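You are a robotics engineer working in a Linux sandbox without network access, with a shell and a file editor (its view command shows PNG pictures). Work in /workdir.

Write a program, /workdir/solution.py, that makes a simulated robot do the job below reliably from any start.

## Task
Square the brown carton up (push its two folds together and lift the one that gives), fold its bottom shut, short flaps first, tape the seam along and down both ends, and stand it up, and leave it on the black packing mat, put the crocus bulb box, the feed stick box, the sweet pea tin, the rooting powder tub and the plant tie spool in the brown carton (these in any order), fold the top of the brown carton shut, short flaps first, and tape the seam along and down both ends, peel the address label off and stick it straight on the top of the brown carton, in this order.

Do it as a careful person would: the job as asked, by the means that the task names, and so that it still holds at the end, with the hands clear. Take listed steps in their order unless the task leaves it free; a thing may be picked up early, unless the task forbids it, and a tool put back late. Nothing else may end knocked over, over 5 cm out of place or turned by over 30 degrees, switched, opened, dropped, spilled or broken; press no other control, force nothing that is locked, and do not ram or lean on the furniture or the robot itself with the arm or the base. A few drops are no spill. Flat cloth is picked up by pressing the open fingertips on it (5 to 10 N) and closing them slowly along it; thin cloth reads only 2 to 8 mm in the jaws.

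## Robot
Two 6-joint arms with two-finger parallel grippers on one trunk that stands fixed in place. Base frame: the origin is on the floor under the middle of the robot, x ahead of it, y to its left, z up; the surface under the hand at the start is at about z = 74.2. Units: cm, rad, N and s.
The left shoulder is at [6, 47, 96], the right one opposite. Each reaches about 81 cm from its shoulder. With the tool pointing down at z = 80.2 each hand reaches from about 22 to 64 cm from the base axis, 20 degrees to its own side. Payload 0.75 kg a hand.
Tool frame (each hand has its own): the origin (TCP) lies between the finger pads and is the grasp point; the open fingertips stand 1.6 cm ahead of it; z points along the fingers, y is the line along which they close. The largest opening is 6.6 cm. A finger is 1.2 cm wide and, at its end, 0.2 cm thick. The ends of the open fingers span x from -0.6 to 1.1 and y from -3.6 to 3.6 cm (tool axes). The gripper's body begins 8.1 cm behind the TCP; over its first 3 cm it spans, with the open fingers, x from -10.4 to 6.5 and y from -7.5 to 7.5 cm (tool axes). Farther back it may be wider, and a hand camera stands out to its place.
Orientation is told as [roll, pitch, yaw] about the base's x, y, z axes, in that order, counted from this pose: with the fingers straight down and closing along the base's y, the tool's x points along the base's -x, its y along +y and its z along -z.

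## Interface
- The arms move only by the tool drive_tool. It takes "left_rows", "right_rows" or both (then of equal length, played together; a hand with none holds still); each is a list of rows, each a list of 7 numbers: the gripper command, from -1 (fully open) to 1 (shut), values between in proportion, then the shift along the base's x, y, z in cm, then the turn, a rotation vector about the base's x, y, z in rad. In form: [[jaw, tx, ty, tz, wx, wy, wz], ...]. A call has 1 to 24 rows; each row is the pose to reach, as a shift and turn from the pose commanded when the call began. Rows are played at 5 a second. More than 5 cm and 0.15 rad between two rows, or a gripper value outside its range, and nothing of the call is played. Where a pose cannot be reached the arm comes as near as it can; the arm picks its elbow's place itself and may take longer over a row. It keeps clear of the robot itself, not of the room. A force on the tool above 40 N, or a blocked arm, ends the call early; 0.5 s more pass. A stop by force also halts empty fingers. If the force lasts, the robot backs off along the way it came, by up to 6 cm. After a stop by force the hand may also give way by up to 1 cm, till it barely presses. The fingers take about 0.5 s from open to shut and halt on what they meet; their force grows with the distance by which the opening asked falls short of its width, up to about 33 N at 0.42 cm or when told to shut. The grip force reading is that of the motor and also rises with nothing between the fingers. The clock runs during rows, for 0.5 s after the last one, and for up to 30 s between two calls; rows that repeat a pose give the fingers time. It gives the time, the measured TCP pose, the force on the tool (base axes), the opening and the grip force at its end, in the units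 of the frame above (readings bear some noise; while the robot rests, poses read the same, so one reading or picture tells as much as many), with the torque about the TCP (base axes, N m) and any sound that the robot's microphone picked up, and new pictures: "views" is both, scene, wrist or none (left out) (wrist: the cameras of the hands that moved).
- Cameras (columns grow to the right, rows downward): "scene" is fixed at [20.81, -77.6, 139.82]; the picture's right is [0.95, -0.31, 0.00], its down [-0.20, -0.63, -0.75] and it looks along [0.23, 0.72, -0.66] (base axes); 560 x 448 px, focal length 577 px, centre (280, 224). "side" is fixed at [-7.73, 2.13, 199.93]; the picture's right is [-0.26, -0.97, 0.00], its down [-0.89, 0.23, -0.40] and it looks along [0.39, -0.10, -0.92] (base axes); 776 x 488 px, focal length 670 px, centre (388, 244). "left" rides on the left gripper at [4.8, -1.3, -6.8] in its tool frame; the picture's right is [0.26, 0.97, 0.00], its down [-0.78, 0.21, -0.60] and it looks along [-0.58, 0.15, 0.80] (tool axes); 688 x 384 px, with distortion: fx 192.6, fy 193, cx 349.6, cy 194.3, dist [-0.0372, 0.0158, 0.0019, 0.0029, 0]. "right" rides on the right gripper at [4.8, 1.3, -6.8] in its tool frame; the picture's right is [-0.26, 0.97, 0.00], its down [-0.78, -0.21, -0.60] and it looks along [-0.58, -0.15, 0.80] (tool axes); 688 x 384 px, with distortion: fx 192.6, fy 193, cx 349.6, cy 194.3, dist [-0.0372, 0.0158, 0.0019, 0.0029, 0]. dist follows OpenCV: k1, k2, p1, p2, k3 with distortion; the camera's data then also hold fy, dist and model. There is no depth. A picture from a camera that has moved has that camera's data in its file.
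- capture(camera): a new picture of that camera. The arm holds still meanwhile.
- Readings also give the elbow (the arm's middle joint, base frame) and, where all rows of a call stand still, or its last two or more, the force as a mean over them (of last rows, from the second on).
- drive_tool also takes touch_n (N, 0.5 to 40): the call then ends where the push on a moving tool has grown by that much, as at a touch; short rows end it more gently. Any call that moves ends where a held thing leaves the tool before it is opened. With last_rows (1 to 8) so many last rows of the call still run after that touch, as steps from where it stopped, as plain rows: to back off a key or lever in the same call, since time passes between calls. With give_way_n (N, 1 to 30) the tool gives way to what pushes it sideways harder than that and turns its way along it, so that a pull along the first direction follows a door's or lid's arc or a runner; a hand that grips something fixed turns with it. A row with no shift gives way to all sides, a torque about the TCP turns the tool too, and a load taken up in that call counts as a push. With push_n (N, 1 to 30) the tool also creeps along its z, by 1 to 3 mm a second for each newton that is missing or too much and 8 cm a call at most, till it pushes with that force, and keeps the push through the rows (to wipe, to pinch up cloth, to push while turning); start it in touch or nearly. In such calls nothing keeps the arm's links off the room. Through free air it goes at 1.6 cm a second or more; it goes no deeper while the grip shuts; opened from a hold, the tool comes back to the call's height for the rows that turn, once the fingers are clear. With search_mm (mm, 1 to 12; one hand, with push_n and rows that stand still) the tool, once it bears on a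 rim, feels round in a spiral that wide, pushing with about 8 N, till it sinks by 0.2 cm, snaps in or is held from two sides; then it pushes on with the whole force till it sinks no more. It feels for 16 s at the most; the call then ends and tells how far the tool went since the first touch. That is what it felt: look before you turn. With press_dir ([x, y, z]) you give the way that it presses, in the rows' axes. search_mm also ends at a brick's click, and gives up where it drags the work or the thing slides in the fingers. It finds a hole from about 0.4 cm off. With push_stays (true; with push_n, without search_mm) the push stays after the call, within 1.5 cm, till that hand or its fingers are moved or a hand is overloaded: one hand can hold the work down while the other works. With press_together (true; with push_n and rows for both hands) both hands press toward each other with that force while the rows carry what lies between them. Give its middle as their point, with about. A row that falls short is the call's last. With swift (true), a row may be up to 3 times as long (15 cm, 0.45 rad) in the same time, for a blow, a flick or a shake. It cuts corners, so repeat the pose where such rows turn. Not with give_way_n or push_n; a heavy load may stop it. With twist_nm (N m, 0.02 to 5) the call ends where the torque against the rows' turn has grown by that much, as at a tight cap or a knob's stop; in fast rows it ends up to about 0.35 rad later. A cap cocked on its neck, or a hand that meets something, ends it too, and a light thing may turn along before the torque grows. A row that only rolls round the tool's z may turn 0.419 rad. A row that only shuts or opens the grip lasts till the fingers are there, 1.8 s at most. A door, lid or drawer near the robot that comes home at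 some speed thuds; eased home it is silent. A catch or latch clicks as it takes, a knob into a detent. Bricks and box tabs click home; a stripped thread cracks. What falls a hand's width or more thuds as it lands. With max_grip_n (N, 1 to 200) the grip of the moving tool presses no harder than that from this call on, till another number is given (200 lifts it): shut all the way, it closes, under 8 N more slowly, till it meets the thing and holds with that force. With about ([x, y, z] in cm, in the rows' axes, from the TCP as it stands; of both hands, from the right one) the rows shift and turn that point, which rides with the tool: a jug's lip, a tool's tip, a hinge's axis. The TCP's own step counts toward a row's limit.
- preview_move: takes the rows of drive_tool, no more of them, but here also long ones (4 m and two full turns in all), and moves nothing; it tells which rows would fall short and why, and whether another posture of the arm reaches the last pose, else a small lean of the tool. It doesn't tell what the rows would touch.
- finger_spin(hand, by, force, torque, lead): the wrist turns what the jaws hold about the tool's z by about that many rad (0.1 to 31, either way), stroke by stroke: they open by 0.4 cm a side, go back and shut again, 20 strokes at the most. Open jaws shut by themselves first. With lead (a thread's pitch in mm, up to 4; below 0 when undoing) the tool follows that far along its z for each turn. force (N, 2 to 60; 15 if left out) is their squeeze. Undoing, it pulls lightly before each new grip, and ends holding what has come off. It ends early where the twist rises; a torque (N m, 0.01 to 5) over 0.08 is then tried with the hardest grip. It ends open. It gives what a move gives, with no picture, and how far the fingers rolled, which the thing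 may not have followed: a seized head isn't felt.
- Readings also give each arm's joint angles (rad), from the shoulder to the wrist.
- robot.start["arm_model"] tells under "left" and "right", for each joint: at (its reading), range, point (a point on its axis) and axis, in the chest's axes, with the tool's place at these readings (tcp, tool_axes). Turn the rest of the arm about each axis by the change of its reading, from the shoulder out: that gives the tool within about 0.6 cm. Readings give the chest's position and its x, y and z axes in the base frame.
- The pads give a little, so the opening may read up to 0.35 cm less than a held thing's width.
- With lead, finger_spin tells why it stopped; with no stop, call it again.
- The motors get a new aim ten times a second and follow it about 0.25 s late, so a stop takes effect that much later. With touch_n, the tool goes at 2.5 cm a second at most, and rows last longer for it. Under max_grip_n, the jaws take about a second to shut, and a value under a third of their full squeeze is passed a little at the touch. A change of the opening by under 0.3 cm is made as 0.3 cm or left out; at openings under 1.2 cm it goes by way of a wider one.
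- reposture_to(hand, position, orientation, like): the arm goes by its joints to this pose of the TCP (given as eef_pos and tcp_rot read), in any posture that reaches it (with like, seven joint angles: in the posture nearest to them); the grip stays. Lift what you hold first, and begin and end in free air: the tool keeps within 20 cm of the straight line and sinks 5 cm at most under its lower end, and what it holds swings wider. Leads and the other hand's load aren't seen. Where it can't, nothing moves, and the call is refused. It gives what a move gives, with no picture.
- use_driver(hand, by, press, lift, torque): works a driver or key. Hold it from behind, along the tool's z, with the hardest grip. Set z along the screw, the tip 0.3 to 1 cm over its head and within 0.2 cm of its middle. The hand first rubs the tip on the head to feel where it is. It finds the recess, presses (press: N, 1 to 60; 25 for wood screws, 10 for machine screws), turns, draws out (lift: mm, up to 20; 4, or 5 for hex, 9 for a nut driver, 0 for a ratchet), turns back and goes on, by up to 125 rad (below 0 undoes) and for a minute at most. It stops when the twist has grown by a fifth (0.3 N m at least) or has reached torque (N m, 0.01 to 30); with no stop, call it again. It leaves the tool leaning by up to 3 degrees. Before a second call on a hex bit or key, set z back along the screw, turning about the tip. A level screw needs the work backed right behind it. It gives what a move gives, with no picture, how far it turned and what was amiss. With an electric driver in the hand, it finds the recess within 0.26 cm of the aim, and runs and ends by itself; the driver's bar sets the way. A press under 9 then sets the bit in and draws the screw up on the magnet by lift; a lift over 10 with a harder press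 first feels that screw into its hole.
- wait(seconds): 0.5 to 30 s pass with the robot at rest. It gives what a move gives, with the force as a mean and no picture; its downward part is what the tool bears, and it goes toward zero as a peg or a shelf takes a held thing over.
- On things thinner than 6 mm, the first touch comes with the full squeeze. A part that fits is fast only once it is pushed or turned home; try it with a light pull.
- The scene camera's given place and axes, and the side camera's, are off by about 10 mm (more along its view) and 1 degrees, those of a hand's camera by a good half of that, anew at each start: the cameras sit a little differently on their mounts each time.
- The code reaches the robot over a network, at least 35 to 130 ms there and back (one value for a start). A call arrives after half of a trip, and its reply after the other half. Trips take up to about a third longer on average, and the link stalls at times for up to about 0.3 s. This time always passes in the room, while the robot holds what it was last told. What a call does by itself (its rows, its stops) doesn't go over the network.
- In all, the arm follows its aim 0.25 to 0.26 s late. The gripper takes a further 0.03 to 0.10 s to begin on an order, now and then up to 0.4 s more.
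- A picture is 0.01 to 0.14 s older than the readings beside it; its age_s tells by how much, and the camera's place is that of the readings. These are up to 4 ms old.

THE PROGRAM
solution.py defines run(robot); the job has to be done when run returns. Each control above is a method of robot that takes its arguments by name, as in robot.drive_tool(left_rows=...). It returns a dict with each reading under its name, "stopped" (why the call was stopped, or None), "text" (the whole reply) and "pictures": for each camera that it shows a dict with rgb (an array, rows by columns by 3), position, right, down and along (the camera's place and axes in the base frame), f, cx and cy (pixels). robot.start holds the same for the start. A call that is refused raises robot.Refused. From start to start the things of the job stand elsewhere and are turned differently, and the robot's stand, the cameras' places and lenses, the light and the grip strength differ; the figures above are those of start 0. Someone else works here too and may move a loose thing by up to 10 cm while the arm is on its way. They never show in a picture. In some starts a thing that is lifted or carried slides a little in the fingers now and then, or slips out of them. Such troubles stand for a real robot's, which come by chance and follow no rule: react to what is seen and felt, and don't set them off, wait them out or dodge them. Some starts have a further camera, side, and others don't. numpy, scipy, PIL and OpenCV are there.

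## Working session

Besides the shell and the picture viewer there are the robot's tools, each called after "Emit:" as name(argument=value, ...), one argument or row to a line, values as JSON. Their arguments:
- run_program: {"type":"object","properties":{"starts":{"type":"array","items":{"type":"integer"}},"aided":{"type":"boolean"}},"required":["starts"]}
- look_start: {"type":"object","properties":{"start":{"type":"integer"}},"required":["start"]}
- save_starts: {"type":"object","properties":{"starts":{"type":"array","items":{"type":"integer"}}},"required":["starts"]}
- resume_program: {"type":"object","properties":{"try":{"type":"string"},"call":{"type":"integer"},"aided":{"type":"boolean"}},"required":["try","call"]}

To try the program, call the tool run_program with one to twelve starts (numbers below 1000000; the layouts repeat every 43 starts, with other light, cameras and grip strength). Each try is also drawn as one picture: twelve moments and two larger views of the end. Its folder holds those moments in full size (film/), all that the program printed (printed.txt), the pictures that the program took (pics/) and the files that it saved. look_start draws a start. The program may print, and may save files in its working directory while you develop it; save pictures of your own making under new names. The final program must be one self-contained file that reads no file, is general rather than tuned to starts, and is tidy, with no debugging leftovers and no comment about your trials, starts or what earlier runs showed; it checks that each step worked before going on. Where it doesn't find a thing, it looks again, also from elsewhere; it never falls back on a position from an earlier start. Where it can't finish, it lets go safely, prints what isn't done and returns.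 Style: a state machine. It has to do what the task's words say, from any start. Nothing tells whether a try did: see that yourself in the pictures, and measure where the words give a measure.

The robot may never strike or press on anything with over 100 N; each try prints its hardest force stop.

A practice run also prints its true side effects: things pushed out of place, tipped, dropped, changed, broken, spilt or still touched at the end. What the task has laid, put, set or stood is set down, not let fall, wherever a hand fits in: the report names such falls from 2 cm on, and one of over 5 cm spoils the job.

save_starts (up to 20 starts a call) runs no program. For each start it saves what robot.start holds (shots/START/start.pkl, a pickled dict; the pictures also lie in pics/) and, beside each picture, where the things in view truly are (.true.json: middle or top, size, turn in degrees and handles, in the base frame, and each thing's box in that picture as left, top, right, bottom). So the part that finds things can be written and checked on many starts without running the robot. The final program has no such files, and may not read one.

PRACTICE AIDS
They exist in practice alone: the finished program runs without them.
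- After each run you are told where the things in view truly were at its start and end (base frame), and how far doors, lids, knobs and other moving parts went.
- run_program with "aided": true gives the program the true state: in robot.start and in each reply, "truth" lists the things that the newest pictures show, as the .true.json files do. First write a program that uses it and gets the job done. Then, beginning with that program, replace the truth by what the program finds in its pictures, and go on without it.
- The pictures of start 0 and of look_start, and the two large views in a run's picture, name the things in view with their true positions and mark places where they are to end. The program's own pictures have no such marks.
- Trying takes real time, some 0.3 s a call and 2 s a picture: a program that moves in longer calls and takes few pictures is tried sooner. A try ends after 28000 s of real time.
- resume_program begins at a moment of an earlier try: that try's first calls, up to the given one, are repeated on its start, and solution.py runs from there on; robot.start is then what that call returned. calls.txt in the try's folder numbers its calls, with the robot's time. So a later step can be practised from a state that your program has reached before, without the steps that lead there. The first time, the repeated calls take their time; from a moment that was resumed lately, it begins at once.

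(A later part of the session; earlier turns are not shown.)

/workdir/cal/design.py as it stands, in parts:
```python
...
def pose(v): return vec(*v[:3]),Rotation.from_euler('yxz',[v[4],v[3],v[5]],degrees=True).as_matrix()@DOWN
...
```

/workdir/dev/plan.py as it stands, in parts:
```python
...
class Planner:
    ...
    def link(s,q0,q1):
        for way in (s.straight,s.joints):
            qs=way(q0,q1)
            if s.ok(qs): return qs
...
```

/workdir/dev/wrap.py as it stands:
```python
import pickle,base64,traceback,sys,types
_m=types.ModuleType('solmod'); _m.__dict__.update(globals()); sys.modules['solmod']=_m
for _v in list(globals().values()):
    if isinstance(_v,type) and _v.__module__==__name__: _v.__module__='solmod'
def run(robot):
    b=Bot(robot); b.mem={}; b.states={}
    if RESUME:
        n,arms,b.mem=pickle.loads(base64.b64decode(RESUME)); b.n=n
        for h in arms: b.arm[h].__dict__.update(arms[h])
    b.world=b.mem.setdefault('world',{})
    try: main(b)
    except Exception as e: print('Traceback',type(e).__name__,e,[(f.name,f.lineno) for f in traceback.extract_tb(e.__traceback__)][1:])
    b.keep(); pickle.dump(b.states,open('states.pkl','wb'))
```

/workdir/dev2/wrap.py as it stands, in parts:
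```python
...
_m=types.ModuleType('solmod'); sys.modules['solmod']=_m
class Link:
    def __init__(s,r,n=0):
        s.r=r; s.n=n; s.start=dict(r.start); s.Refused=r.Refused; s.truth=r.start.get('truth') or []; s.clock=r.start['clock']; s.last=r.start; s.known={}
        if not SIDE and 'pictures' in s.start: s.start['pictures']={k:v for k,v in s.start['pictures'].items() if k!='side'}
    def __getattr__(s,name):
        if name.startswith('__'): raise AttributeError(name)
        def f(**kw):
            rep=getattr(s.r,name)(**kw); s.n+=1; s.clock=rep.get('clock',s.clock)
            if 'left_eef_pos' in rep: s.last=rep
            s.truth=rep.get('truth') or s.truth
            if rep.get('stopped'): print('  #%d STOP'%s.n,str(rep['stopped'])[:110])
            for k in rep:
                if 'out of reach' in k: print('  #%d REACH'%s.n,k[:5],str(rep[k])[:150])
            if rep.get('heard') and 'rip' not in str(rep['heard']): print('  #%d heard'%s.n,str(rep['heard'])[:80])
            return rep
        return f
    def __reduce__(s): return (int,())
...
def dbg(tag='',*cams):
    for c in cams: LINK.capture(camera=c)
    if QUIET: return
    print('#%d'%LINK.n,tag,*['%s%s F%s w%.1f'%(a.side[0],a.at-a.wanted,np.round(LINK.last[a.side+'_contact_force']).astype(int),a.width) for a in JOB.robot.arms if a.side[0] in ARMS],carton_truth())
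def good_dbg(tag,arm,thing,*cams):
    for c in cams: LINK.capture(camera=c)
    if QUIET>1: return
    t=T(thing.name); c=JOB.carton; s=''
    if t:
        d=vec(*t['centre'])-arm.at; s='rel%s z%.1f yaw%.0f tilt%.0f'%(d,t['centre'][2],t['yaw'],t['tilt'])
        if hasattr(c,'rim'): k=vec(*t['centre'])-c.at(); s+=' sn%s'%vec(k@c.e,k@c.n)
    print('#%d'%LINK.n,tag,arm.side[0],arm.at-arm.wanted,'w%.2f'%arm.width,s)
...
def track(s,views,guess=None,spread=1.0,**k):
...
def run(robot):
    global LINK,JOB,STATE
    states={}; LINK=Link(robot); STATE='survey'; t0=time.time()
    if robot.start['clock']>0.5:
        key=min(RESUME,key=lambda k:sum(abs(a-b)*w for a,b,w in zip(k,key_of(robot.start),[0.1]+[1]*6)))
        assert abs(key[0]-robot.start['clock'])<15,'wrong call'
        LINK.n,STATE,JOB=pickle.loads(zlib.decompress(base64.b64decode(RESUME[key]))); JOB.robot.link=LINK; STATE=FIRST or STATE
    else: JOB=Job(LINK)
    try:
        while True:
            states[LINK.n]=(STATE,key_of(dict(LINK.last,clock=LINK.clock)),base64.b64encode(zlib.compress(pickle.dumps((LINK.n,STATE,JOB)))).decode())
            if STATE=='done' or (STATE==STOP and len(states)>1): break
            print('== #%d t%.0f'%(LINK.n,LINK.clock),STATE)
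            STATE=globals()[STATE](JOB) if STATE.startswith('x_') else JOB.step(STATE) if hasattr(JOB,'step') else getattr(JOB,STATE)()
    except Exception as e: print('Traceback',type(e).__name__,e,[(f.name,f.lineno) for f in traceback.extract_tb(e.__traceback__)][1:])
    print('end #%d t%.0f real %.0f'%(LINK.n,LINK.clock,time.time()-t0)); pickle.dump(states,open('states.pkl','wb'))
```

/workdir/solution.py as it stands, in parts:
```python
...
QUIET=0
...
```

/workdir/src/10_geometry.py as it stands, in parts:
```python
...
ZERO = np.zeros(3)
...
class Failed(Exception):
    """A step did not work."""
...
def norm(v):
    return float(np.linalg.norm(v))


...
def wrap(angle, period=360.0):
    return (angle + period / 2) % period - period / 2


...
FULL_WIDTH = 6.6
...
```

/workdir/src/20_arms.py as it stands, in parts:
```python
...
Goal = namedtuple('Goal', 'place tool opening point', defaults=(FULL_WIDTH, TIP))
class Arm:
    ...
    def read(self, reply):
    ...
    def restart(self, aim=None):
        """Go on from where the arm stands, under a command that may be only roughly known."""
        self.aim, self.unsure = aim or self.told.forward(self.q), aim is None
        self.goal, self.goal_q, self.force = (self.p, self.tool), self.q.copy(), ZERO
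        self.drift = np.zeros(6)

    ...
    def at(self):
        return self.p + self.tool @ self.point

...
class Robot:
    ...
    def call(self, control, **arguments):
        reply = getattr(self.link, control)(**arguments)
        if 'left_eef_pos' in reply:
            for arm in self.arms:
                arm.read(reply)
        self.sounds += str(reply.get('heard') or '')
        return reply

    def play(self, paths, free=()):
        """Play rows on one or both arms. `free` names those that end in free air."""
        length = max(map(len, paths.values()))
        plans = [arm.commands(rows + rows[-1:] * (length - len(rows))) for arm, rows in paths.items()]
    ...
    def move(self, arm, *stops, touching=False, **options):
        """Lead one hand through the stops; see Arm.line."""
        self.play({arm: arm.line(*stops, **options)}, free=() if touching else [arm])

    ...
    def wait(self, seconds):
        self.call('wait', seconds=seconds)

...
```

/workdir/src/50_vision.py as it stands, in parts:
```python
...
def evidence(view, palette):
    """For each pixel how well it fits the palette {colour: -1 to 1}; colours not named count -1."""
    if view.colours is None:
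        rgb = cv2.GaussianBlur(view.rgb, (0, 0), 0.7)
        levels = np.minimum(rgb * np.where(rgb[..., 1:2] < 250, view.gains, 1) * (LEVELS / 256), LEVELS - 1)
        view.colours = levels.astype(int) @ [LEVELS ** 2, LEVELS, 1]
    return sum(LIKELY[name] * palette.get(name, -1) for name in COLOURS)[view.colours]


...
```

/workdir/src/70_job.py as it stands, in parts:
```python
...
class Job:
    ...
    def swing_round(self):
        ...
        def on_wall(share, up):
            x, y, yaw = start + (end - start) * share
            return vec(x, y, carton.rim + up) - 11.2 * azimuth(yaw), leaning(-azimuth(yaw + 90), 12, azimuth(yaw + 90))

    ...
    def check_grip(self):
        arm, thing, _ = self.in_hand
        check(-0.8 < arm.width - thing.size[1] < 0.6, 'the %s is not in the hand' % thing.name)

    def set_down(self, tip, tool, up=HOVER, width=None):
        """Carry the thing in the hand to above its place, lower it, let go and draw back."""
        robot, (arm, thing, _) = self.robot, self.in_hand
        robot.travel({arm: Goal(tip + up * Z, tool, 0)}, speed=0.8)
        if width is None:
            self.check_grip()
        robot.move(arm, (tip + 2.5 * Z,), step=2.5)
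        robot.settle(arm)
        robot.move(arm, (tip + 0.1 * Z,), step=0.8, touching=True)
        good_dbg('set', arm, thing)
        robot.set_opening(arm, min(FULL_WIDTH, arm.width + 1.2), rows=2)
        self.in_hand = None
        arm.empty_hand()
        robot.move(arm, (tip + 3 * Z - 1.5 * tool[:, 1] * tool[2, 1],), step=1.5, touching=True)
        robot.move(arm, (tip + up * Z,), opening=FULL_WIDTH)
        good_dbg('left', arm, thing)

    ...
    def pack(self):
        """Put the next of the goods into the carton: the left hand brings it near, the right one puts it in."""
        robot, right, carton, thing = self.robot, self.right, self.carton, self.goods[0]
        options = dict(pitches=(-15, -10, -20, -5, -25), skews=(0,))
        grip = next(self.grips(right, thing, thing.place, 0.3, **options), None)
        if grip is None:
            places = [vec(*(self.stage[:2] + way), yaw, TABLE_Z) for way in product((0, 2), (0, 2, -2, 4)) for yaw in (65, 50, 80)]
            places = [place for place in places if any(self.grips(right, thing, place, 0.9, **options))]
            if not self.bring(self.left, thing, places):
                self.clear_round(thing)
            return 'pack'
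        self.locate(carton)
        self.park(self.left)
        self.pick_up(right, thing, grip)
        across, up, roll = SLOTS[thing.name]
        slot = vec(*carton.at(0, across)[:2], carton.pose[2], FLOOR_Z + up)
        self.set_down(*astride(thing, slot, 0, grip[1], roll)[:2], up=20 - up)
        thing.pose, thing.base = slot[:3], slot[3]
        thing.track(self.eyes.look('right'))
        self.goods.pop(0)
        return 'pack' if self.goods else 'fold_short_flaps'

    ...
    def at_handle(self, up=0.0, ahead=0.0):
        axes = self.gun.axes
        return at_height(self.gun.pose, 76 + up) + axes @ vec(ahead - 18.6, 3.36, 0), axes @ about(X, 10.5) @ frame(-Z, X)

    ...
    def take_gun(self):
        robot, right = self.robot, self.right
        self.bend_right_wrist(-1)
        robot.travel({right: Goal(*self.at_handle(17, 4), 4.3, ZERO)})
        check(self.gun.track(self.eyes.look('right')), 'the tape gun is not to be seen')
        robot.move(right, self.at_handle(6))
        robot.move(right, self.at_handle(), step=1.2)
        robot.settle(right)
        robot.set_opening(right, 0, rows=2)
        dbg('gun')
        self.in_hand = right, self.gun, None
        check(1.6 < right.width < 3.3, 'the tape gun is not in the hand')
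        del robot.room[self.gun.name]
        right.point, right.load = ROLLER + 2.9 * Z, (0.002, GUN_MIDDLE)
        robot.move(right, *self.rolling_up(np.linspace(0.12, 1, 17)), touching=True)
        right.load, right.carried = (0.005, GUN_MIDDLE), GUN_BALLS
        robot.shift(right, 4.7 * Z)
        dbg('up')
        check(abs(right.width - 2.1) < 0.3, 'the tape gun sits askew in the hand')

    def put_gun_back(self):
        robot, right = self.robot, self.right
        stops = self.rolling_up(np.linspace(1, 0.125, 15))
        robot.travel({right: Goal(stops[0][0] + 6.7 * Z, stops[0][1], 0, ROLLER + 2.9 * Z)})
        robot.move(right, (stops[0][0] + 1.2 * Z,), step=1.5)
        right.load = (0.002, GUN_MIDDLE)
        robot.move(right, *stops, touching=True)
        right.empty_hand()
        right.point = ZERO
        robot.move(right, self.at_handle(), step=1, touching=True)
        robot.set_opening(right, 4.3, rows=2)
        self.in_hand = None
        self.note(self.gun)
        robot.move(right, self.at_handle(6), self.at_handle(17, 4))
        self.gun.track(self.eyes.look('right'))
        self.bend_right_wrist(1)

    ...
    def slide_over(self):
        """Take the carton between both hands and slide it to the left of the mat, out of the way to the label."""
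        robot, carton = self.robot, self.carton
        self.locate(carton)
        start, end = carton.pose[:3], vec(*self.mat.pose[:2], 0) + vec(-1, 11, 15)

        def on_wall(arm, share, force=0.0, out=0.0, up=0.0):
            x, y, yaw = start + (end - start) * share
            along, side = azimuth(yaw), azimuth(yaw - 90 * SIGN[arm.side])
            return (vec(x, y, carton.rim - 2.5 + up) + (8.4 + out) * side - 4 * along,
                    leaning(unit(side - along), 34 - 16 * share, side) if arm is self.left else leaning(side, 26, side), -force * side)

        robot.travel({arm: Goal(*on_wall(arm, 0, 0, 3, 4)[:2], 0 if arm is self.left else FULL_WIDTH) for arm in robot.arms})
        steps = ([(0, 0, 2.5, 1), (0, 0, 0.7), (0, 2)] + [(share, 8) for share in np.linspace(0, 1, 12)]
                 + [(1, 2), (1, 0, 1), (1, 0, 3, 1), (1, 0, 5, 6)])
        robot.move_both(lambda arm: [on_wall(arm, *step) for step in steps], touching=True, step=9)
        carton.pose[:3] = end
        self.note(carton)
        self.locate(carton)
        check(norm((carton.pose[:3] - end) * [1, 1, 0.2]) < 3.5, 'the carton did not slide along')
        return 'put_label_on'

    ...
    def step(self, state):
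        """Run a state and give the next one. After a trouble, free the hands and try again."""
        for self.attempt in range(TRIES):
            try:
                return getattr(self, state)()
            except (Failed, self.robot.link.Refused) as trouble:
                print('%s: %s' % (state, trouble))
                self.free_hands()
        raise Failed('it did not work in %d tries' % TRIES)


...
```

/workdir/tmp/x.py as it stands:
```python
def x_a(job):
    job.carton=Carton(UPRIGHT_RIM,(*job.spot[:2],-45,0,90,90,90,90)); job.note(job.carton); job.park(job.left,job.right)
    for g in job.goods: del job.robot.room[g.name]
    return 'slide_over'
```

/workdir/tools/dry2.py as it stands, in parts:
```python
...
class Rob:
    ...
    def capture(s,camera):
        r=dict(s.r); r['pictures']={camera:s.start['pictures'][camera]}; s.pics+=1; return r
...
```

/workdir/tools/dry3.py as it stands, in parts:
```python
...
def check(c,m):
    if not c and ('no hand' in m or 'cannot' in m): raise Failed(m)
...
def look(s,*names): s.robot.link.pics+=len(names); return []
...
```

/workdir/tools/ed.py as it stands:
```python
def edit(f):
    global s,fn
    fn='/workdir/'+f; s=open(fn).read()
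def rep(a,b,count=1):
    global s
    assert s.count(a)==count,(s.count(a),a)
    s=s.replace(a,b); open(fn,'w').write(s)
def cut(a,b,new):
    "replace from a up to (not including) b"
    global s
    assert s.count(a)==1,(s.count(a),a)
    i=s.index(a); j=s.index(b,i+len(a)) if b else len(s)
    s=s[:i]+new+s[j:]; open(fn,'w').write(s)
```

View /workdir/tmp/v.png

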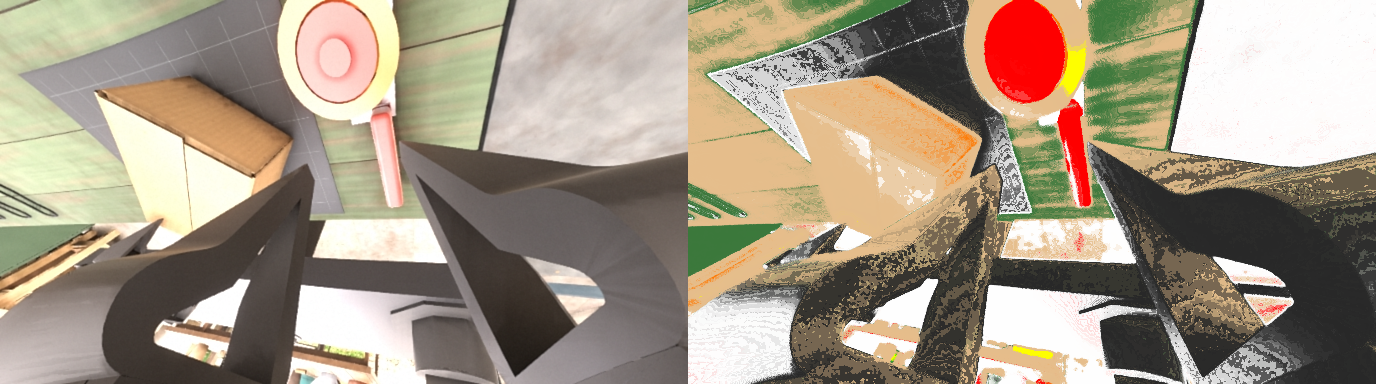

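```bash
cd /workdir; cat > tmp/e.py <<'E'
exec(open('/workdir/tools/ed.py').read())
edit('src/50_vision.py')
rep("np.where(rgb[..., 1:2] < 250, view.gains, 1)","np.where(np.maximum(rgb, rgb[..., 1:2]) < 250, view.gains, 1)")
edit('src/20_arms.py')
rep("""        reply = getattr(self.link, control)(**arguments)
        if 'left_eef_pos' in reply:
""","""        try:
            reply = getattr(self.link, control)(**arguments)
        except self.link.Refused as refusal:
            reply = self.link.wait(seconds=0.5)
            for arm in self.arms:
                arm.read(reply)
                arm.restart()
            raise Failed('a call was refused (%s)' % refusal)
        if 'left_eef_pos' in reply:
""")
edit('src/70_job.py')
rep("except (Failed, self.robot.link.Refused) as trouble:","except Failed as trouble:")
rep("Goal(*self.at_handle(17, 4), 4.3, ZERO)","Goal(*self.at_handle(17, 4), FULL_WIDTH, ZERO)")
rep("robot.move(right, self.at_handle(6))\n","robot.move(right, self.at_handle(6), opening=4.3)\n")
rep("""        robot.move(right, self.at_handle(6), self.at_handle(17, 4))
        self.gun.track(self.eyes.look('right'))
""","""        robot.move(right, self.at_handle(7))
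""")
rep("""            x, y, yaw = start + (end - start) * share
            along, side""","""            x, y, yaw = start + (end - start) * [share ** 2, share ** 2, share * (2 - share)]
            along, side""")
rep("[(share, 8) for share in np.linspace(0, 1, 12)]","[(share, 10) for share in np.linspace(0, 1, 14)]")
rep("check(norm((carton.pose[:3] - end) * [1, 1, 0.2]) < 3.5,","check(norm((carton.pose[:3] - end) * [0.8, 1, 0.2]) < 3.5,")
rep("""        good_dbg('set', arm, thing)
""","""        good_dbg('set', arm, thing)
        if width is None:
            self.check_grip()
            check(arm.at[2] - tip[2] < 2, 'the %s does not go down to its place' % thing.name)
""")
rep("""        thing.pose, thing.base = slot[:3], slot[3]
        thing.track(self.eyes.look('right'))
""","")
edit('dev2/wrap.py')
rep("            rep=getattr(s.r,name)(**kw); s.n+=1;","            t0=time.time(); c0=s.clock\n            try: rep=getattr(s.r,name)(**kw)\n            finally: TIMES.append((s.n+1,name,round(c0,1),round(time.time()-t0,1)))\n            s.n+=1;")
rep("class Link:","TIMES=[]\nclass Link:")
rep("print('== #%d t%.0f'%(LINK.n,LINK.clock),STATE)","print('== #%d t%.0f r%.0f'%(LINK.n,LINK.clock,time.time()-t0),STATE)")
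rep("pickle.dump(states,open('states.pkl','wb'))","pickle.dump(states,open('states.pkl','wb')); pickle.dump((t0,time.time(),TIMES),open('times.pkl','wb'))")
rep("if QUIET>1: return","if QUIET>1: return")
rep("    for c in cams: LINK.capture(camera=c)\n    if QUIET>1: return","    if QUIET>1: return\n    for c in cams[:0 if QUIET else 9]: LINK.capture(camera=c)")
E
python3 tmp/e.py;  ./dry x=tmp/x.py first=x_a gap=0.5 | sed 's/r:feeder -1.., //; s/, r:label -1..//; s/press_label.l:label -0.2.//; s/put_label_on.arms -0.9.//' | awk 'NF>1'; ./mk QUIET=1 FLAPS=zz
```

```text
(no output)
```

```bash
cd /workdir; ./dry gap=-9 moves=1 stop=square_up | cut -c1-150
```

```text
0 l:bulb[0] r:tie[0] l:tie[-20]
2 l:pea[0] l:bulb[0] r:powd[-40] l:powd[-10] r:tie[-20] l:tie[-10]
3 l:bulb[0] r:tie[-10] l:tie[0]
4 l:bulb[0] r:tie[-10] l:tie[-10]
5 l:bulb[0] r:pea[-20] l:pea[0]
6 l:bulb[0] l:stic[0] l:tie[-10] r:pea[-50] l:pea[-20]
7 l:bulb[0] l:pea[0] r:tie[-20] l:tie[-10]
8 l:bulb[0]
10 l:bulb[0]
12 l:bulb[0] r:tie[-30] l:tie[-20]
14 l:bulb[0] r:powd[-30] l:powd[-10]
15 l:bulb[0]
16 l:bulb[0] r:tie[-40] l:tie[0]
17 l:bulb[0]
18 l:bulb[0] l:pea[0] r:tie[-30] l:tie[-20]
19 l:bulb[0] r:powd[-10] l:powd[-20]
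20 l:bulb[0] r:tie[-30] l:tie[-20]
22 l:bulb[0]
23 l:bulb[0]
27 l:bulb[0] r:tie[-40] l:tie[-20] r:powd[-20] l:powd[-20]
28 l:bulb[0] l:stic[0] r:tie[-20] l:tie[-10]
29 l:bulb[0] r:tie[-20] l:tie[0]
30 l:bulb[0] r:tie[-30] l:tie[0]
31 r:powd[-50] l:powd[0] l:tie[-10] l:pea[0] FAIL make_room no hand gets at the feed stick box [549, 540]
32 l:bulb[0]
33 l:tie[-40]
34 r:powd[-30] l:powd[0]
35 l:bulb[0] l:powd[0]
36 l:bulb[0] r:tie[-40] l:tie[0] r:powd[-20] l:powd[0]
37 r:tie[-10] l:tie[-10]
38 r:pea[-40] l:pea[0]
39 l:bulb[0] r:tie[-10] l:tie[0]
```

```bash
cd /workdir; cat > tmp/e.py <<'E'
exec(open('/workdir/tools/ed.py').read())
edit('dev2/wrap.py')
rep("    states={}; LINK=Link(robot)","    stdout=sys.stdout; sys.stdout=open('log.txt','w',buffering=1)\n    states={}; LINK=Link(robot)")
rep("pickle.dump((t0,time.time(),TIMES),open('times.pkl','wb'))","""pickle.dump((t0,time.time(),TIMES),open('times.pkl','wb'))
    sys.stdout.close(); sys.stdout=stdout
    print(time.strftime('%H:%M:%S',time.gmtime(t0)),*[l[:150] for l in open('log.txt') if not l.startswith(('#','==','  #'))],sep=' ',end='')""")
E
python3 tmp/e.py; ./mk QUIET=0 FLAPS=zz STOP=stand_on_top
```

```text
(no output)
```

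Emit:
run_program(
  starts=[2,6,27,19,4,13],
  aided=true,
)

```text
start 2: the program ran to its end; ended at 358 s after 228 calls; force stops 0; side effects: none; picture: runs/103_start2/film.png
truly, at the start (base frame, cm): brown carton middle [36.2, -11.1, 74.4], turned -73.0 degrees; black packing mat top [43.5, -17.0, 74.2], turned 90.0 degrees; crocus bulb box middle [34.3, 7.1, 76.1], turned 172.0 degrees; brown carton inside top [32.0, -12.5, 82.0], turned -73.0 degrees; feed stick box middle [59.5, 22.8, 75.2], turned -48.0 degrees; sweet pea tin middle [46.3, 9.3, 75.1], turned 21.0 degrees; rooting powder tub middle [61.1, -2.6, 76.0], turned 120.0 degrees; plant tie spool middle [62.3, -15.4, 76.0], turned -76.0 degrees; address label middle [68.2, -29.1, 81.5], turned -79.0 degrees; brown carton back wall middle [40.7, -25.4, 75.3], turned to 178.0 degrees (shut 90.0, open 0.0); brown carton back bottom flap middle [32.2, -28.1, 75.3], turned to 0.0 degrees (shut 90.0, open 0.0); brown carton front bottom flap middle [27.8, -13.8, 74.4], turned to 0.0 degrees (shut 90.0, open 0.0); brown carton left wall middle [35.2, -7.8, 75.0], turned to 2.0 degrees (shut 90.0, open 0.0); brown carton back top flap middle [49.2, -22.8, 75.3], turned to 0.0 degrees (shut 90.0, open 0.0); brown carton left bottom flap middle [27.1, -10.3, 75.0], turned to 0.0 degrees (shut 90.0, open 0.0); brown carton front top flap middle [44.7, -8.5, 74.4], turned to 0.0 degrees (shut 90.0, open 0.0)
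truly, at the end (base frame, cm): black packing mat top [43.5, -17.0, 74.2], turned 90.0 degrees; crocus bulb box middle [40.8, 25.8, 76.0], turned 149.0 degrees; brown carton inside top [32.0, -12.5, 82.0], turned -73.0 degrees; feed stick box middle [59.5, 22.8, 75.2], turned -48.0 degrees; sweet pea tin middle [46.9, 13.7, 75.1], turned -40.0 degrees; rooting powder tub middle [49.9, 31.8, 76.0], turned 161.0 degrees; plant tie spool middle [35.6, -6.2, 77.2], turned -46.0 degrees; address label middle [68.2, -29.1, 81.5], turned -79.0 degrees; brown carton left bottom flap middle [27.1, -10.3, 75.0], turned to 0.0 degrees (shut 90.0, open 0.0); brown carton front bottom flap middle [27.8, -13.8, 74.4], turned to 0.0 degrees (shut 90.0, open 0.0); brown carton back bottom flap middle [32.2, -28.1, 75.3], turned to 0.0 degrees (shut 90.0, open 0.0); brown carton left wall middle [35.2, -7.8, 75.0], turned to 2.0 degrees (shut 90.0, open 0.0); brown carton back wall middle [40.7, -25.4, 75.3], turned to 178.0 degrees (shut 90.0, open 0.0); brown carton left top flap middle [43.3, -5.2, 75.0], turned to 0.0 degrees (shut 90.0, open 0.0); brown carton front top flap middle [44.7, -8.5, 74.4], turned to 0.0 degrees (shut 90.0, open 0.0); brown carton back top flap middle [49.2, -22.8, 75.3], turned to 0.0 degrees (shut 90.0, open 0.0)
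truly, parts that move: brown carton back wall turns from 90 (shut) to 0 (open) degrees: 178 at the start, 178 to 178 on the way, 178 at the end; brown carton back bottom flap turns from 90 (shut) to 0 (open) degrees: 0 at the start, 0 to 0 on the way, 0 at the end; brown carton front bottom flap turns from 90 (shut) to 0 (open) degrees: 0 at the start, 0 to 0 on the way, 0 at the end; brown carton left wall turns from 90 (shut) to 0 (open) degrees: 2 at the start, 2 to 2 on the way, 2 at the end; brown carton back top flap turns from 90 (shut) to 0 (open) degrees: 0 at the start, 0 to 0 on the way, 0 at the end; brown carton left bottom flap turns from 90 (shut) to 0 (open) degrees: 0 at the start, 0 to 0 on the way, 0 at the end; brown carton front top flap turns from 90 (shut) to 0 (open) degrees: 0 at the start, 0 to 0 on the way, 0 at the end; brown carton left top flap turns from 90 (shut) to 0 (open) degrees: 0 at the start, 0 to 0 on the way, 0 at the end
06:30:39 make_room: the crocus bulb box is not where it was
 make_room: the plant tie spool is not to be seen
 make_room: the plant tie spool is not to be seen
 make_room: the plant tie spool is not to be seen
 make_room: the plant tie spool is not to be seen
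 Traceback Failed it did not work in 4 tries [('step', 1924)]
 end #228 t358 real 382

start 6: the program ran to its end; ended at 200 s after 121 calls; force stops 0; side effects: none; picture: runs/103_start6/film.png
truly, at the start (base frame, cm): brown carton middle [38.5, -14.5, 74.4], turned -90.0 degrees; black packing mat top [38.5, -22.0, 74.2], turned 90.0 degrees; crocus bulb box middle [27.1, 14.5, 76.0], turned 120.0 degrees; brown carton inside top [34.0, -14.5, 82.0], turned -90.0 degrees; feed stick box middle [40.0, 7.5, 75.2], turned -87.0 degrees; sweet pea tin middle [52.8, 9.1, 75.1], turned 77.0 degrees; rooting powder tub middle [57.0, 0.0, 76.0], turned -90.0 degrees; plant tie spool middle [47.7, 1.2, 76.2], turned 81.0 degrees; address label middle [61.5, -32.0, 81.5], turned -90.0 degrees; hanging planter middle [57.0, 26.0, 121.1], turned 90.0 degrees; brown carton left wall middle [38.5, -11.0, 75.0], turned to 2.0 degrees (shut 90.0, open 0.0); brown carton left bottom flap middle [30.0, -11.0, 75.0], turned to 0.0 degrees (shut 90.0, open 0.0); brown carton front bottom flap middle [29.6, -14.5, 74.4], turned to 0.0 degrees (shut 90.0, open 0.0); brown carton left top flap middle [47.0, -11.0, 75.0], turned to 0.0 degrees (shut 90.0, open 0.0); brown carton back bottom flap middle [29.6, -29.5, 75.3], turned to 0.0 degrees (shut 90.0, open 0.0); brown carton back wall middle [38.5, -29.5, 75.3], turned to 178.0 degrees (shut 90.0, open 0.0)
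truly, at the end (base frame, cm): brown carton middle [36.7, -21.1, 74.4], turned -90.0 degrees; black packing mat top [38.5, -22.0, 74.2], turned 90.0 degrees; crocus bulb box middle [29.8, 24.0, 76.0], turned 135.0 degrees; feed stick box middle [40.0, 7.5, 75.2], turned -87.0 degrees; sweet pea tin middle [41.6, 27.0, 75.1], turned 150.0 degrees; rooting powder tub middle [57.0, 0.0, 76.0], turned -90.0 degrees; plant tie spool middle [48.1, 17.7, 76.0], turned 136.0 degrees; address label middle [61.5, -32.0, 81.5], turned -90.0 degrees; brown carton right wall middle [36.7, -32.2, 82.1], turned to 90.4 degrees (shut 90.0, open 0.0); brown carton left wall middle [36.7, -9.9, 82.1], turned to 90.4 degrees (shut 90.0, open 0.0); brown carton back wall middle [36.7, -21.0, 89.7], turned to 89.6 degrees (shut 90.0, open 0.0); brown carton right bottom flap middle [28.2, -32.3, 82.1], turned to -0.0 degrees (shut 90.0, open 0.0); brown carton left bottom flap middle [28.2, -9.9, 82.1], turned to 0.0 degrees (shut 90.0, open 0.0); brown carton back bottom flap middle [27.8, -21.0, 89.7], turned to 0.0 degrees (shut 90.0, open 0.0); brown carton left top flap middle [45.2, -9.9, 82.1], turned to 0.0 degrees (shut 90.0, open 0.0); brown carton right top flap middle [45.2, -32.2, 82.1], turned to -0.0 degrees (shut 90.0, open 0.0)
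truly, parts that move: brown carton left wall turns from 90 (shut) to 0 (open) degrees: 2 at the start, 2 to 135 on the way, 90.4 at the end; brown carton left bottom flap turns from 90 (shut) to 0 (open) degrees: 0 at the start, 0 to 0 on the way, 0 at the end; brown carton front bottom flap turns from 90 (shut) to 0 (open) degrees: 0 at the start, 0 to 0 on the way, 0 at the end; brown carton left top flap turns from 90 (shut) to 0 (open) degrees: 0 at the start, 0 to 0 on the way, 0 at the end; brown carton back bottom flap turns from 90 (shut) to 0 (open) degrees: 0 at the start, 0 to 0 on the way, 0 at the end; brown carton back wall turns from 90 (shut) to 0 (open) degrees: 178 at the start, 45 to 178 on the way, 89.6 at the end; brown carton right bottom flap turns from 90 (shut) to 0 (open) degrees: -0 at the start, -0 to -0 on the way, -0 at the end; brown carton right wall turns from 90 (shut) to 0 (open) degrees: 2 at the start, 2 to 135 on the way, 90.4 at the end
06:31:15 end #121 t199 real 212

start 27: the program ran to its end; ended at 295 s after 165 calls; force stops 0; side effects: none; picture: runs/103_start27/film.png
truly, at the start (base frame, cm): brown carton middle [38.2, -14.9, 74.4], turned -71.0 degrees; black packing mat top [43.5, -17.0, 74.2], turned 90.0 degrees; crocus bulb box middle [35.9, 15.7, 76.0], turned -67.0 degrees; brown carton inside top [33.9, -16.4, 82.0], turned -71.0 degrees; feed stick box middle [50.1, 12.9, 75.2], turned -98.0 degrees; sweet pea tin middle [51.0, 26.1, 75.1], turned -5.0 degrees; rooting powder tub middle [61.7, -13.3, 76.0], turned 176.0 degrees; plant tie spool middle [62.1, -4.2, 76.0], turned 126.0 degrees; address label middle [64.9, -27.9, 81.5], turned -102.0 degrees; brown carton left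 bottom flap middle [29.0, -14.4, 75.0], turned to 0.0 degrees (shut 90.0, open 0.0); brown carton front bottom flap middle [29.8, -17.8, 74.4], turned to 0.0 degrees (shut 90.0, open 0.0); brown carton left wall middle [37.0, -11.6, 75.0], turned to 2.0 degrees (shut 90.0, open 0.0); brown carton back bottom flap middle [34.7, -32.0, 75.3], turned to 0.0 degrees (shut 90.0, open 0.0); brown carton left top flap middle [45.0, -8.8, 75.0], turned to 0.0 degrees (shut 90.0, open 0.0); brown carton back wall middle [43.1, -29.1, 75.3], turned to 178.0 degrees (shut 90.0, open 0.0); hanging planter middle [62.0, 31.0, 121.1], turned 90.0 degrees
truly, at the end (base frame, cm): brown carton middle [38.2, -14.9, 74.4], turned -71.0 degrees; black packing mat top [43.5, -17.0, 74.2], turned 90.0 degrees; crocus bulb box middle [34.7, 29.3, 76.0], turned -31.0 degrees; brown carton inside top [34.0, -16.4, 82.0], turned -71.0 degrees; feed stick box middle [50.1, 12.9, 75.2], turned -98.0 degrees; sweet pea tin middle [51.0, 26.1, 75.1], turned -5.0 degrees; rooting powder tub middle [61.7, -13.3, 76.0], turned 176.0 degrees; plant tie spool middle [38.1, -10.0, 77.2], turned 126.0 degrees; address label middle [64.9, -27.9, 81.5], turned -102.0 degrees; brown carton left bottom flap middle [29.0, -14.4, 75.0], turned to 0.0 degrees (shut 90.0, open 0.0); brown carton front bottom flap middle [29.8, -17.8, 74.4], turned to 0.0 degrees (shut 90.0, open 0.0); brown carton left wall middle [37.0, -11.6, 75.0], turned to 2.0 degrees (shut 90.0, open 0.0); brown carton back bottom flap middle [34.7, -32.0, 75.3], turned to 0.0 degrees (shut 90.0, open 0.0); brown carton back wall middle [43.1, -29.1, 75.3], turned to 178.0 degrees (shut 90.0, open 0.0); brown carton left top flap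 middle [45.0, -8.8, 75.0], turned to 0.0 degrees (shut 90.0, open 0.0); brown carton right bottom flap middle [36.2, -35.2, 74.6], turned to -0.0 degrees (shut 90.0, open 0.0)
truly, parts that move: brown carton left bottom flap turns from 90 (shut) to 0 (open) degrees: 0 at the start, 0 to 0 on the way, 0 at the end; brown carton front bottom flap turns from 90 (shut) to 0 (open) degrees: 0 at the start, 0 to 0 on the way, 0 at the end; brown carton left wall turns from 90 (shut) to 0 (open) degrees: 2 at the start, 2 to 2 on the way, 2 at the end; brown carton back bottom flap turns from 90 (shut) to 0 (open) degrees: 0 at the start, 0 to 0 on the way, 0 at the end; brown carton left top flap turns from 90 (shut) to 0 (open) degrees: 0 at the start, 0 to 0 on the way, 0 at the end; brown carton back wall turns from 90 (shut) to 0 (open) degrees: 178 at the start, 178 to 178 on the way, 178 at the end; brown carton right bottom flap turns from 90 (shut) to 0 (open) degrees: -0 at the start, -0 to -0 on the way, -0 at the end; brown carton right wall turns from 90 (shut) to 0 (open) degrees: 2 at the start, 2 to 2 on the way, 2 at the end
06:30:39 make_room: the plant tie spool is not to be seen
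 make_room: the plant tie spool is not to be seen
 make_room: the plant tie spool is not to be seen
 make_room: the plant tie spool is not to be seen
 Traceback Failed it did not work in 4 tries [('step', 1924)]
 end #165 t295 real 337

start 19: the program ran to its end; ended at 178 s after 110 calls; force stops 0; side effects: none; picture: runs/103_start19/film.png
truly, at the start (base frame, cm): brown carton middle [38.5, -14.5, 74.4], turned -90.0 degrees; black packing mat top [38.5, -22.0, 74.2], turned 90.0 degrees; crocus bulb box middle [38.4, 2.7, 76.1], turned -5.0 degrees; brown carton inside top [34.0, -14.5, 82.0], turned -90.0 degrees; feed stick box middle [41.9, 13.3, 75.2], turned 29.0 degrees; sweet pea tin middle [54.9, 10.0, 75.1], turned -132.0 degrees; rooting powder tub middle [58.0, -13.9, 76.0], turned 23.0 degrees; plant tie spool middle [49.9, 1.5, 76.1], turned -15.0 degrees; address label middle [61.5, -32.0, 81.5], turned -90.0 degrees; brown carton back wall middle [38.5, -29.5, 75.3], turned to 178.0 degrees (shut 90.0, open 0.0); brown carton back top flap middle [47.4, -29.5, 75.3], turned to 0.0 degrees (shut 90.0, open 0.0); brown carton back bottom flap middle [29.6, -29.5, 75.3], turned to 0.0 degrees (shut 90.0, open 0.0); brown carton front top flap middle [47.4, -14.5, 74.4], turned to 0.0 degrees (shut 90.0, open 0.0); brown carton left wall middle [38.5, -11.0, 75.0], turned to 2.0 degrees (shut 90.0, open 0.0); brown carton left top flap middle [47.0, -11.0, 75.0], turned to 0.0 degrees (shut 90.0, open 0.0); brown carton left bottom flap middle [30.0, -11.0, 75.0], turned to 0.0 degrees (shut 90.0, open 0.0)
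truly, at the end (base frame, cm): brown carton middle [38.7, -21.4, 74.4], turned -89.0 degrees; black packing mat top [38.5, -22.0, 74.2], turned 90.0 degrees; crocus bulb box middle [38.7, 23.9, 76.0], turned -34.0 degrees; brown carton inside top [34.2, -21.4, 82.0], turned -89.0 degrees; feed stick box middle [41.9, 13.3, 75.2], turned 29.0 degrees; sweet pea tin middle [54.9, 10.0, 75.1], turned -132.0 degrees; rooting powder tub middle [29.9, 29.8, 76.0], turned 108.0 degrees; plant tie spool middle [49.9, 1.5, 76.1], turned -15.0 degrees; address label middle [61.5, -32.0, 81.5], turned -90.0 degrees; brown carton right wall middle [38.9, -32.5, 82.1], turned to 90.5 degrees (shut 90.0, open 0.0); brown carton back wall middle [38.7, -21.2, 89.7], turned to 89.5 degrees (shut 90.0, open 0.0); brown carton right bottom flap middle [30.4, -32.6, 82.1], turned to -0.0 degrees (shut 90.0, open 0.0); brown carton left wall middle [38.5, -10.1, 82.1], turned to 90.5 degrees (shut 90.0, open 0.0); brown carton back bottom flap middle [29.8, -21.4, 89.7], turned to 0.0 degrees (shut 90.0, open 0.0); brown carton left bottom flap middle [30.0, -10.3, 82.1], turned to 0.0 degrees (shut 90.0, open 0.0); brown carton right top flap middle [47.3, -32.3, 82.1], turned to -0.0 degrees (shut 90.0, open 0.0)
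truly, parts that move: brown carton back wall turns from 90 (shut) to 0 (open) degrees: 178 at the start, 45 to 178 on the way, 89.5 at the end; brown carton back top flap turns from 90 (shut) to 0 (open) degrees: 0 at the start, 0 to 0 on the way, 0 at the end; brown carton back bottom flap turns from 90 (shut) to 0 (open) degrees: 0 at the start, 0 to 0 on the way, 0 at the end; brown carton front top flap turns from 90 (shut) to 0 (open) degrees: 0 at the start, 0 to 0 on the way, 0 at the end; brown carton left wall turns from 90 (shut) to 0 (open) degrees: 2 at the start, 2 to 135 on the way, 90.5 at the end; brown carton left top flap turns from 90 (shut) to 0 (open) degrees: 0 at the start, 0 to 0 on the way, 0 at the end; brown carton left bottom flap turns from 90 (shut) to 0 (open) degrees: 0 at the start, 0 to 0 on the way, 0 at the end; brown carton front bottom flap turns from 90 (shut) to 0 (open) degrees: 0 at the start, 0 to 0 on the way, 0 at the end
06:30:39 end #110 t178 real 228

start 4: the program ran to its end; ended at 270 s after 162 calls; force stops 0; side effects: none; picture: runs/103_start4/film.png
truly, at the start (base frame, cm): brown carton middle [33.5, -14.1, 74.4], turned -88.0 degrees; black packing mat top [38.5, -17.0, 74.2], turned 90.0 degrees; crocus bulb box middle [31.0, 9.3, 76.1], turned 113.0 degrees; brown carton inside top [29.0, -14.3, 82.0], turned -88.0 degrees; feed stick box middle [39.9, 25.0, 75.2], turned 160.0 degrees; sweet pea tin middle [42.6, 14.3, 75.1], turned 2.0 degrees; rooting powder tub middle [55.3, 1.9, 76.1], turned 94.0 degrees; plant tie spool middle [57.0, -12.5, 76.0], turned -43.0 degrees; address label middle [57.7, -27.8, 81.5], turned -86.0 degrees; brown carton back top flap middle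 [42.8, -28.8, 75.3], turned to 0.0 degrees (shut 90.0, open 0.0); brown carton back wall middle [34.0, -29.1, 75.3], turned to 178.0 degrees (shut 90.0, open 0.0); brown carton front top flap middle [42.4, -13.8, 74.4], turned to 0.0 degrees (shut 90.0, open 0.0); brown carton back bottom flap middle [25.1, -29.4, 75.3], turned to 0.0 degrees (shut 90.0, open 0.0); brown carton left top flap middle [41.9, -10.3, 75.0], turned to 0.0 degrees (shut 90.0, open 0.0); brown carton left wall middle [33.4, -10.6, 75.0], turned to 2.0 degrees (shut 90.0, open 0.0); brown carton front bottom flap middle [24.6, -14.4, 74.4], turned to 0.0 degrees (shut 90.0, open 0.0)
truly, at the end (base frame, cm): black packing mat top [38.5, -17.0, 74.2], turned 90.0 degrees; crocus bulb box middle [29.5, 35.4, 76.0], turned 154.0 degrees; brown carton inside top [29.0, -14.3, 82.0], turned -88.0 degrees; feed stick box middle [39.9, 25.0, 75.2], turned 160.0 degrees; sweet pea tin middle [42.6, 14.3, 75.1], turned 2.0 degrees; rooting powder tub middle [55.3, 1.9, 76.1], turned 94.0 degrees; plant tie spool middle [30.5, -9.8, 77.2], turned -14.0 degrees; address label middle [57.7, -27.8, 81.5], turned -86.0 degrees; brown carton left bottom flap middle [24.9, -10.9, 75.0], turned to 0.0 degrees (shut 90.0, open 0.0); brown carton front bottom flap middle [24.6, -14.4, 74.4], turned to 0.0 degrees (shut 90.0, open 0.0); brown carton left wall middle [33.4, -10.6, 75.0], turned to 2.0 degrees (shut 90.0, open 0.0); brown carton back bottom flap middle [25.1, -29.4, 75.3], turned to 0.0 degrees (shut 90.0, open 0.0); brown carton back wall middle [34.0, -29.1, 75.3], turned to 178.0 degrees (shut 90.0, open 0.0); brown carton left top flap middle [41.9, -10.3, 75.0], turned to 0.0 degrees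 (shut 90.0, open 0.0); brown carton front top flap middle [42.4, -13.8, 74.4], turned to 0.0 degrees (shut 90.0, open 0.0); brown carton back top flap middle [42.8, -28.8, 75.3], turned to 0.0 degrees (shut 90.0, open 0.0)
truly, parts that move: brown carton back top flap turns from 90 (shut) to 0 (open) degrees: 0 at the start, 0 to 0 on the way, 0 at the end; brown carton back wall turns from 90 (shut) to 0 (open) degrees: 178 at the start, 178 to 178 on the way, 178 at the end; brown carton front top flap turns from 90 (shut) to 0 (open) degrees: 0 at the start, 0 to 0 on the way, 0 at the end; brown carton back bottom flap turns from 90 (shut) to 0 (open) degrees: 0 at the start, 0 to 0 on the way, 0 at the end; brown carton left top flap turns from 90 (shut) to 0 (open) degrees: 0 at the start, 0 to 0 on the way, 0 at the end; brown carton left wall turns from 90 (shut) to 0 (open) degrees: 2 at the start, 2 to 2 on the way, 2 at the end; brown carton front bottom flap turns from 90 (shut) to 0 (open) degrees: 0 at the start, 0 to 0 on the way, 0 at the end; brown carton left bottom flap turns from 90 (shut) to 0 (open) degrees: 0 at the start, 0 to 0 on the way, 0 at the end
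06:30:39 make_room: the plant tie spool is not to be seen
 make_room: the plant tie spool is not to be seen
 make_room: the plant tie spool is not to be seen
 make_room: the plant tie spool is not to be seen
 Traceback Failed it did not work in 4 tries [('step', 1924)]
 end #162 t270 real 315

start 13: the program ran to its end; ended at 138 s after 84 calls; force stops 0; side effects: none; picture: runs/103_start13/film.png
truly, at the start (base frame, cm): brown carton middle [40.4, -4.4, 74.4], turned -74.0 degrees; black packing mat top [43.5, -2.0, 74.2], turned 90.0 degrees; crocus bulb box middle [31.6, 24.7, 76.1], turned -94.0 degrees; brown carton inside top [36.2, -5.6, 82.0], turned -74.0 degrees; feed stick box middle [51.0, 30.7, 75.2], turned -121.0 degrees; sweet pea tin middle [34.2, 40.8, 75.1], turned 73.0 degrees; rooting powder tub middle [61.8, 25.8, 76.0], turned -72.0 degrees; plant tie spool middle [62.0, 15.4, 76.0], turned -32.0 degrees; address label middle [69.8, -16.1, 81.5], turned -82.0 degrees; brown carton left bottom flap middle [31.3, -3.3, 75.0], turned to 0.0 degrees (shut 90.0, open 0.0); brown carton front bottom flap middle [31.9, -6.8, 74.4], turned to 0.0 degrees (shut 90.0, open 0.0); brown carton left wall middle [39.5, -1.0, 75.0], turned to 2.0 degrees (shut 90.0, open 0.0); brown carton back bottom flap middle [36.0, -21.2, 75.3], turned to 0.0 degrees (shut 90.0, open 0.0); brown carton back wall middle [44.5, -18.8, 75.3], turned to 178.0 degrees (shut 90.0, open 0.0); brown carton left top flap middle [47.7, 1.3, 75.0], turned to 0.0 degrees (shut 90.0, open 0.0); brown carton front top flap middle [49.0, -2.0, 74.4], turned to 0.0 degrees (shut 90.0, open 0.0)
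truly, at the end (base frame, cm): black packing mat top [43.5, -2.0, 74.2], turned 90.0 degrees; crocus bulb box middle [31.6, 24.7, 76.1], turned -94.0 degrees; feed stick box middle [51.0, 30.7, 75.2], turned -121.0 degrees; sweet pea tin middle [34.2, 40.8, 75.1], turned 73.0 degrees; rooting powder tub middle [61.8, 25.8, 76.0], turned -72.0 degrees; plant tie spool middle [62.0, 15.4, 76.0], turned -32.0 degrees; address label middle [69.8, -16.1, 81.5], turned -82.0 degrees; brown carton right wall middle [40.8, -16.4, 82.1], turned to 90.4 degrees (shut 90.0, open 0.0); brown carton back wall middle [40.6, -5.2, 89.7], turned to 89.6 degrees (shut 90.0, open 0.0); brown carton right bottom flap middle [32.3, -16.6, 82.1], turned to -0.2 degrees (shut 90.0, open 0.0); brown carton back bottom flap middle [31.7, -5.3, 89.7], turned to 0.6 degrees (shut 90.0, open 0.0); brown carton right top flap middle [49.3, -16.3, 82.1], turned to 0.2 degrees (shut 90.0, open 0.0); brown carton back top flap middle [49.5, -5.0, 89.7], turned to 0.1 degrees (shut 90.0, open 0.0); brown carton left wall middle [40.4, 5.9, 82.1], turned to 90.4 degrees (shut 90.0, open 0.0); brown carton left bottom flap middle [31.9, 5.8, 82.1], turned to 0.5 degrees (shut 90.0, open 0.0); brown carton left top flap middle [48.9, 6.1, 82.1], turned to -0.1 degrees (shut 90.0, open 0.0)
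truly, parts that move: brown carton left bottom flap turns from 90 (shut) to 0 (open) degrees: 0 at the start, 0 to 0.6 on the way, 0.5 at the end; brown carton front bottom flap turns from 90 (shut) to 0 (open) degrees: 0 at the start, -0.2 to 0 on the way, -0.2 at the end; brown carton left wall turns from 90 (shut) to 0 (open) degrees: 2 at the start, 2 to 135 on the way, 90.4 at the end; brown carton back bottom flap turns from 90 (shut) to 0 (open) degrees: 0 at the start, 0 to 0.6 on the way, 0.6 at the end; brown carton back wall turns from 90 (shut) to 0 (open) degrees: 178 at the start, 45 to 178 on the way, 89.6 at the end; brown carton left top flap turns from 90 (shut) to 0 (open) degrees: 0 at the start, -0.1 to 0 on the way, -0.1 at the end; brown carton front top flap turns from 90 (shut) to 0 (open) degrees: 0 at the start, 0 to 0.5 on the way, 0.5 at the end; brown carton back top flap turns from 90 (shut) to 0 (open) degrees: 0 at the start, 0 to 0.1 on the way, 0.1 at the end
06:31:15 square_up: the fold did not give
 end #84 t138 real 186
```

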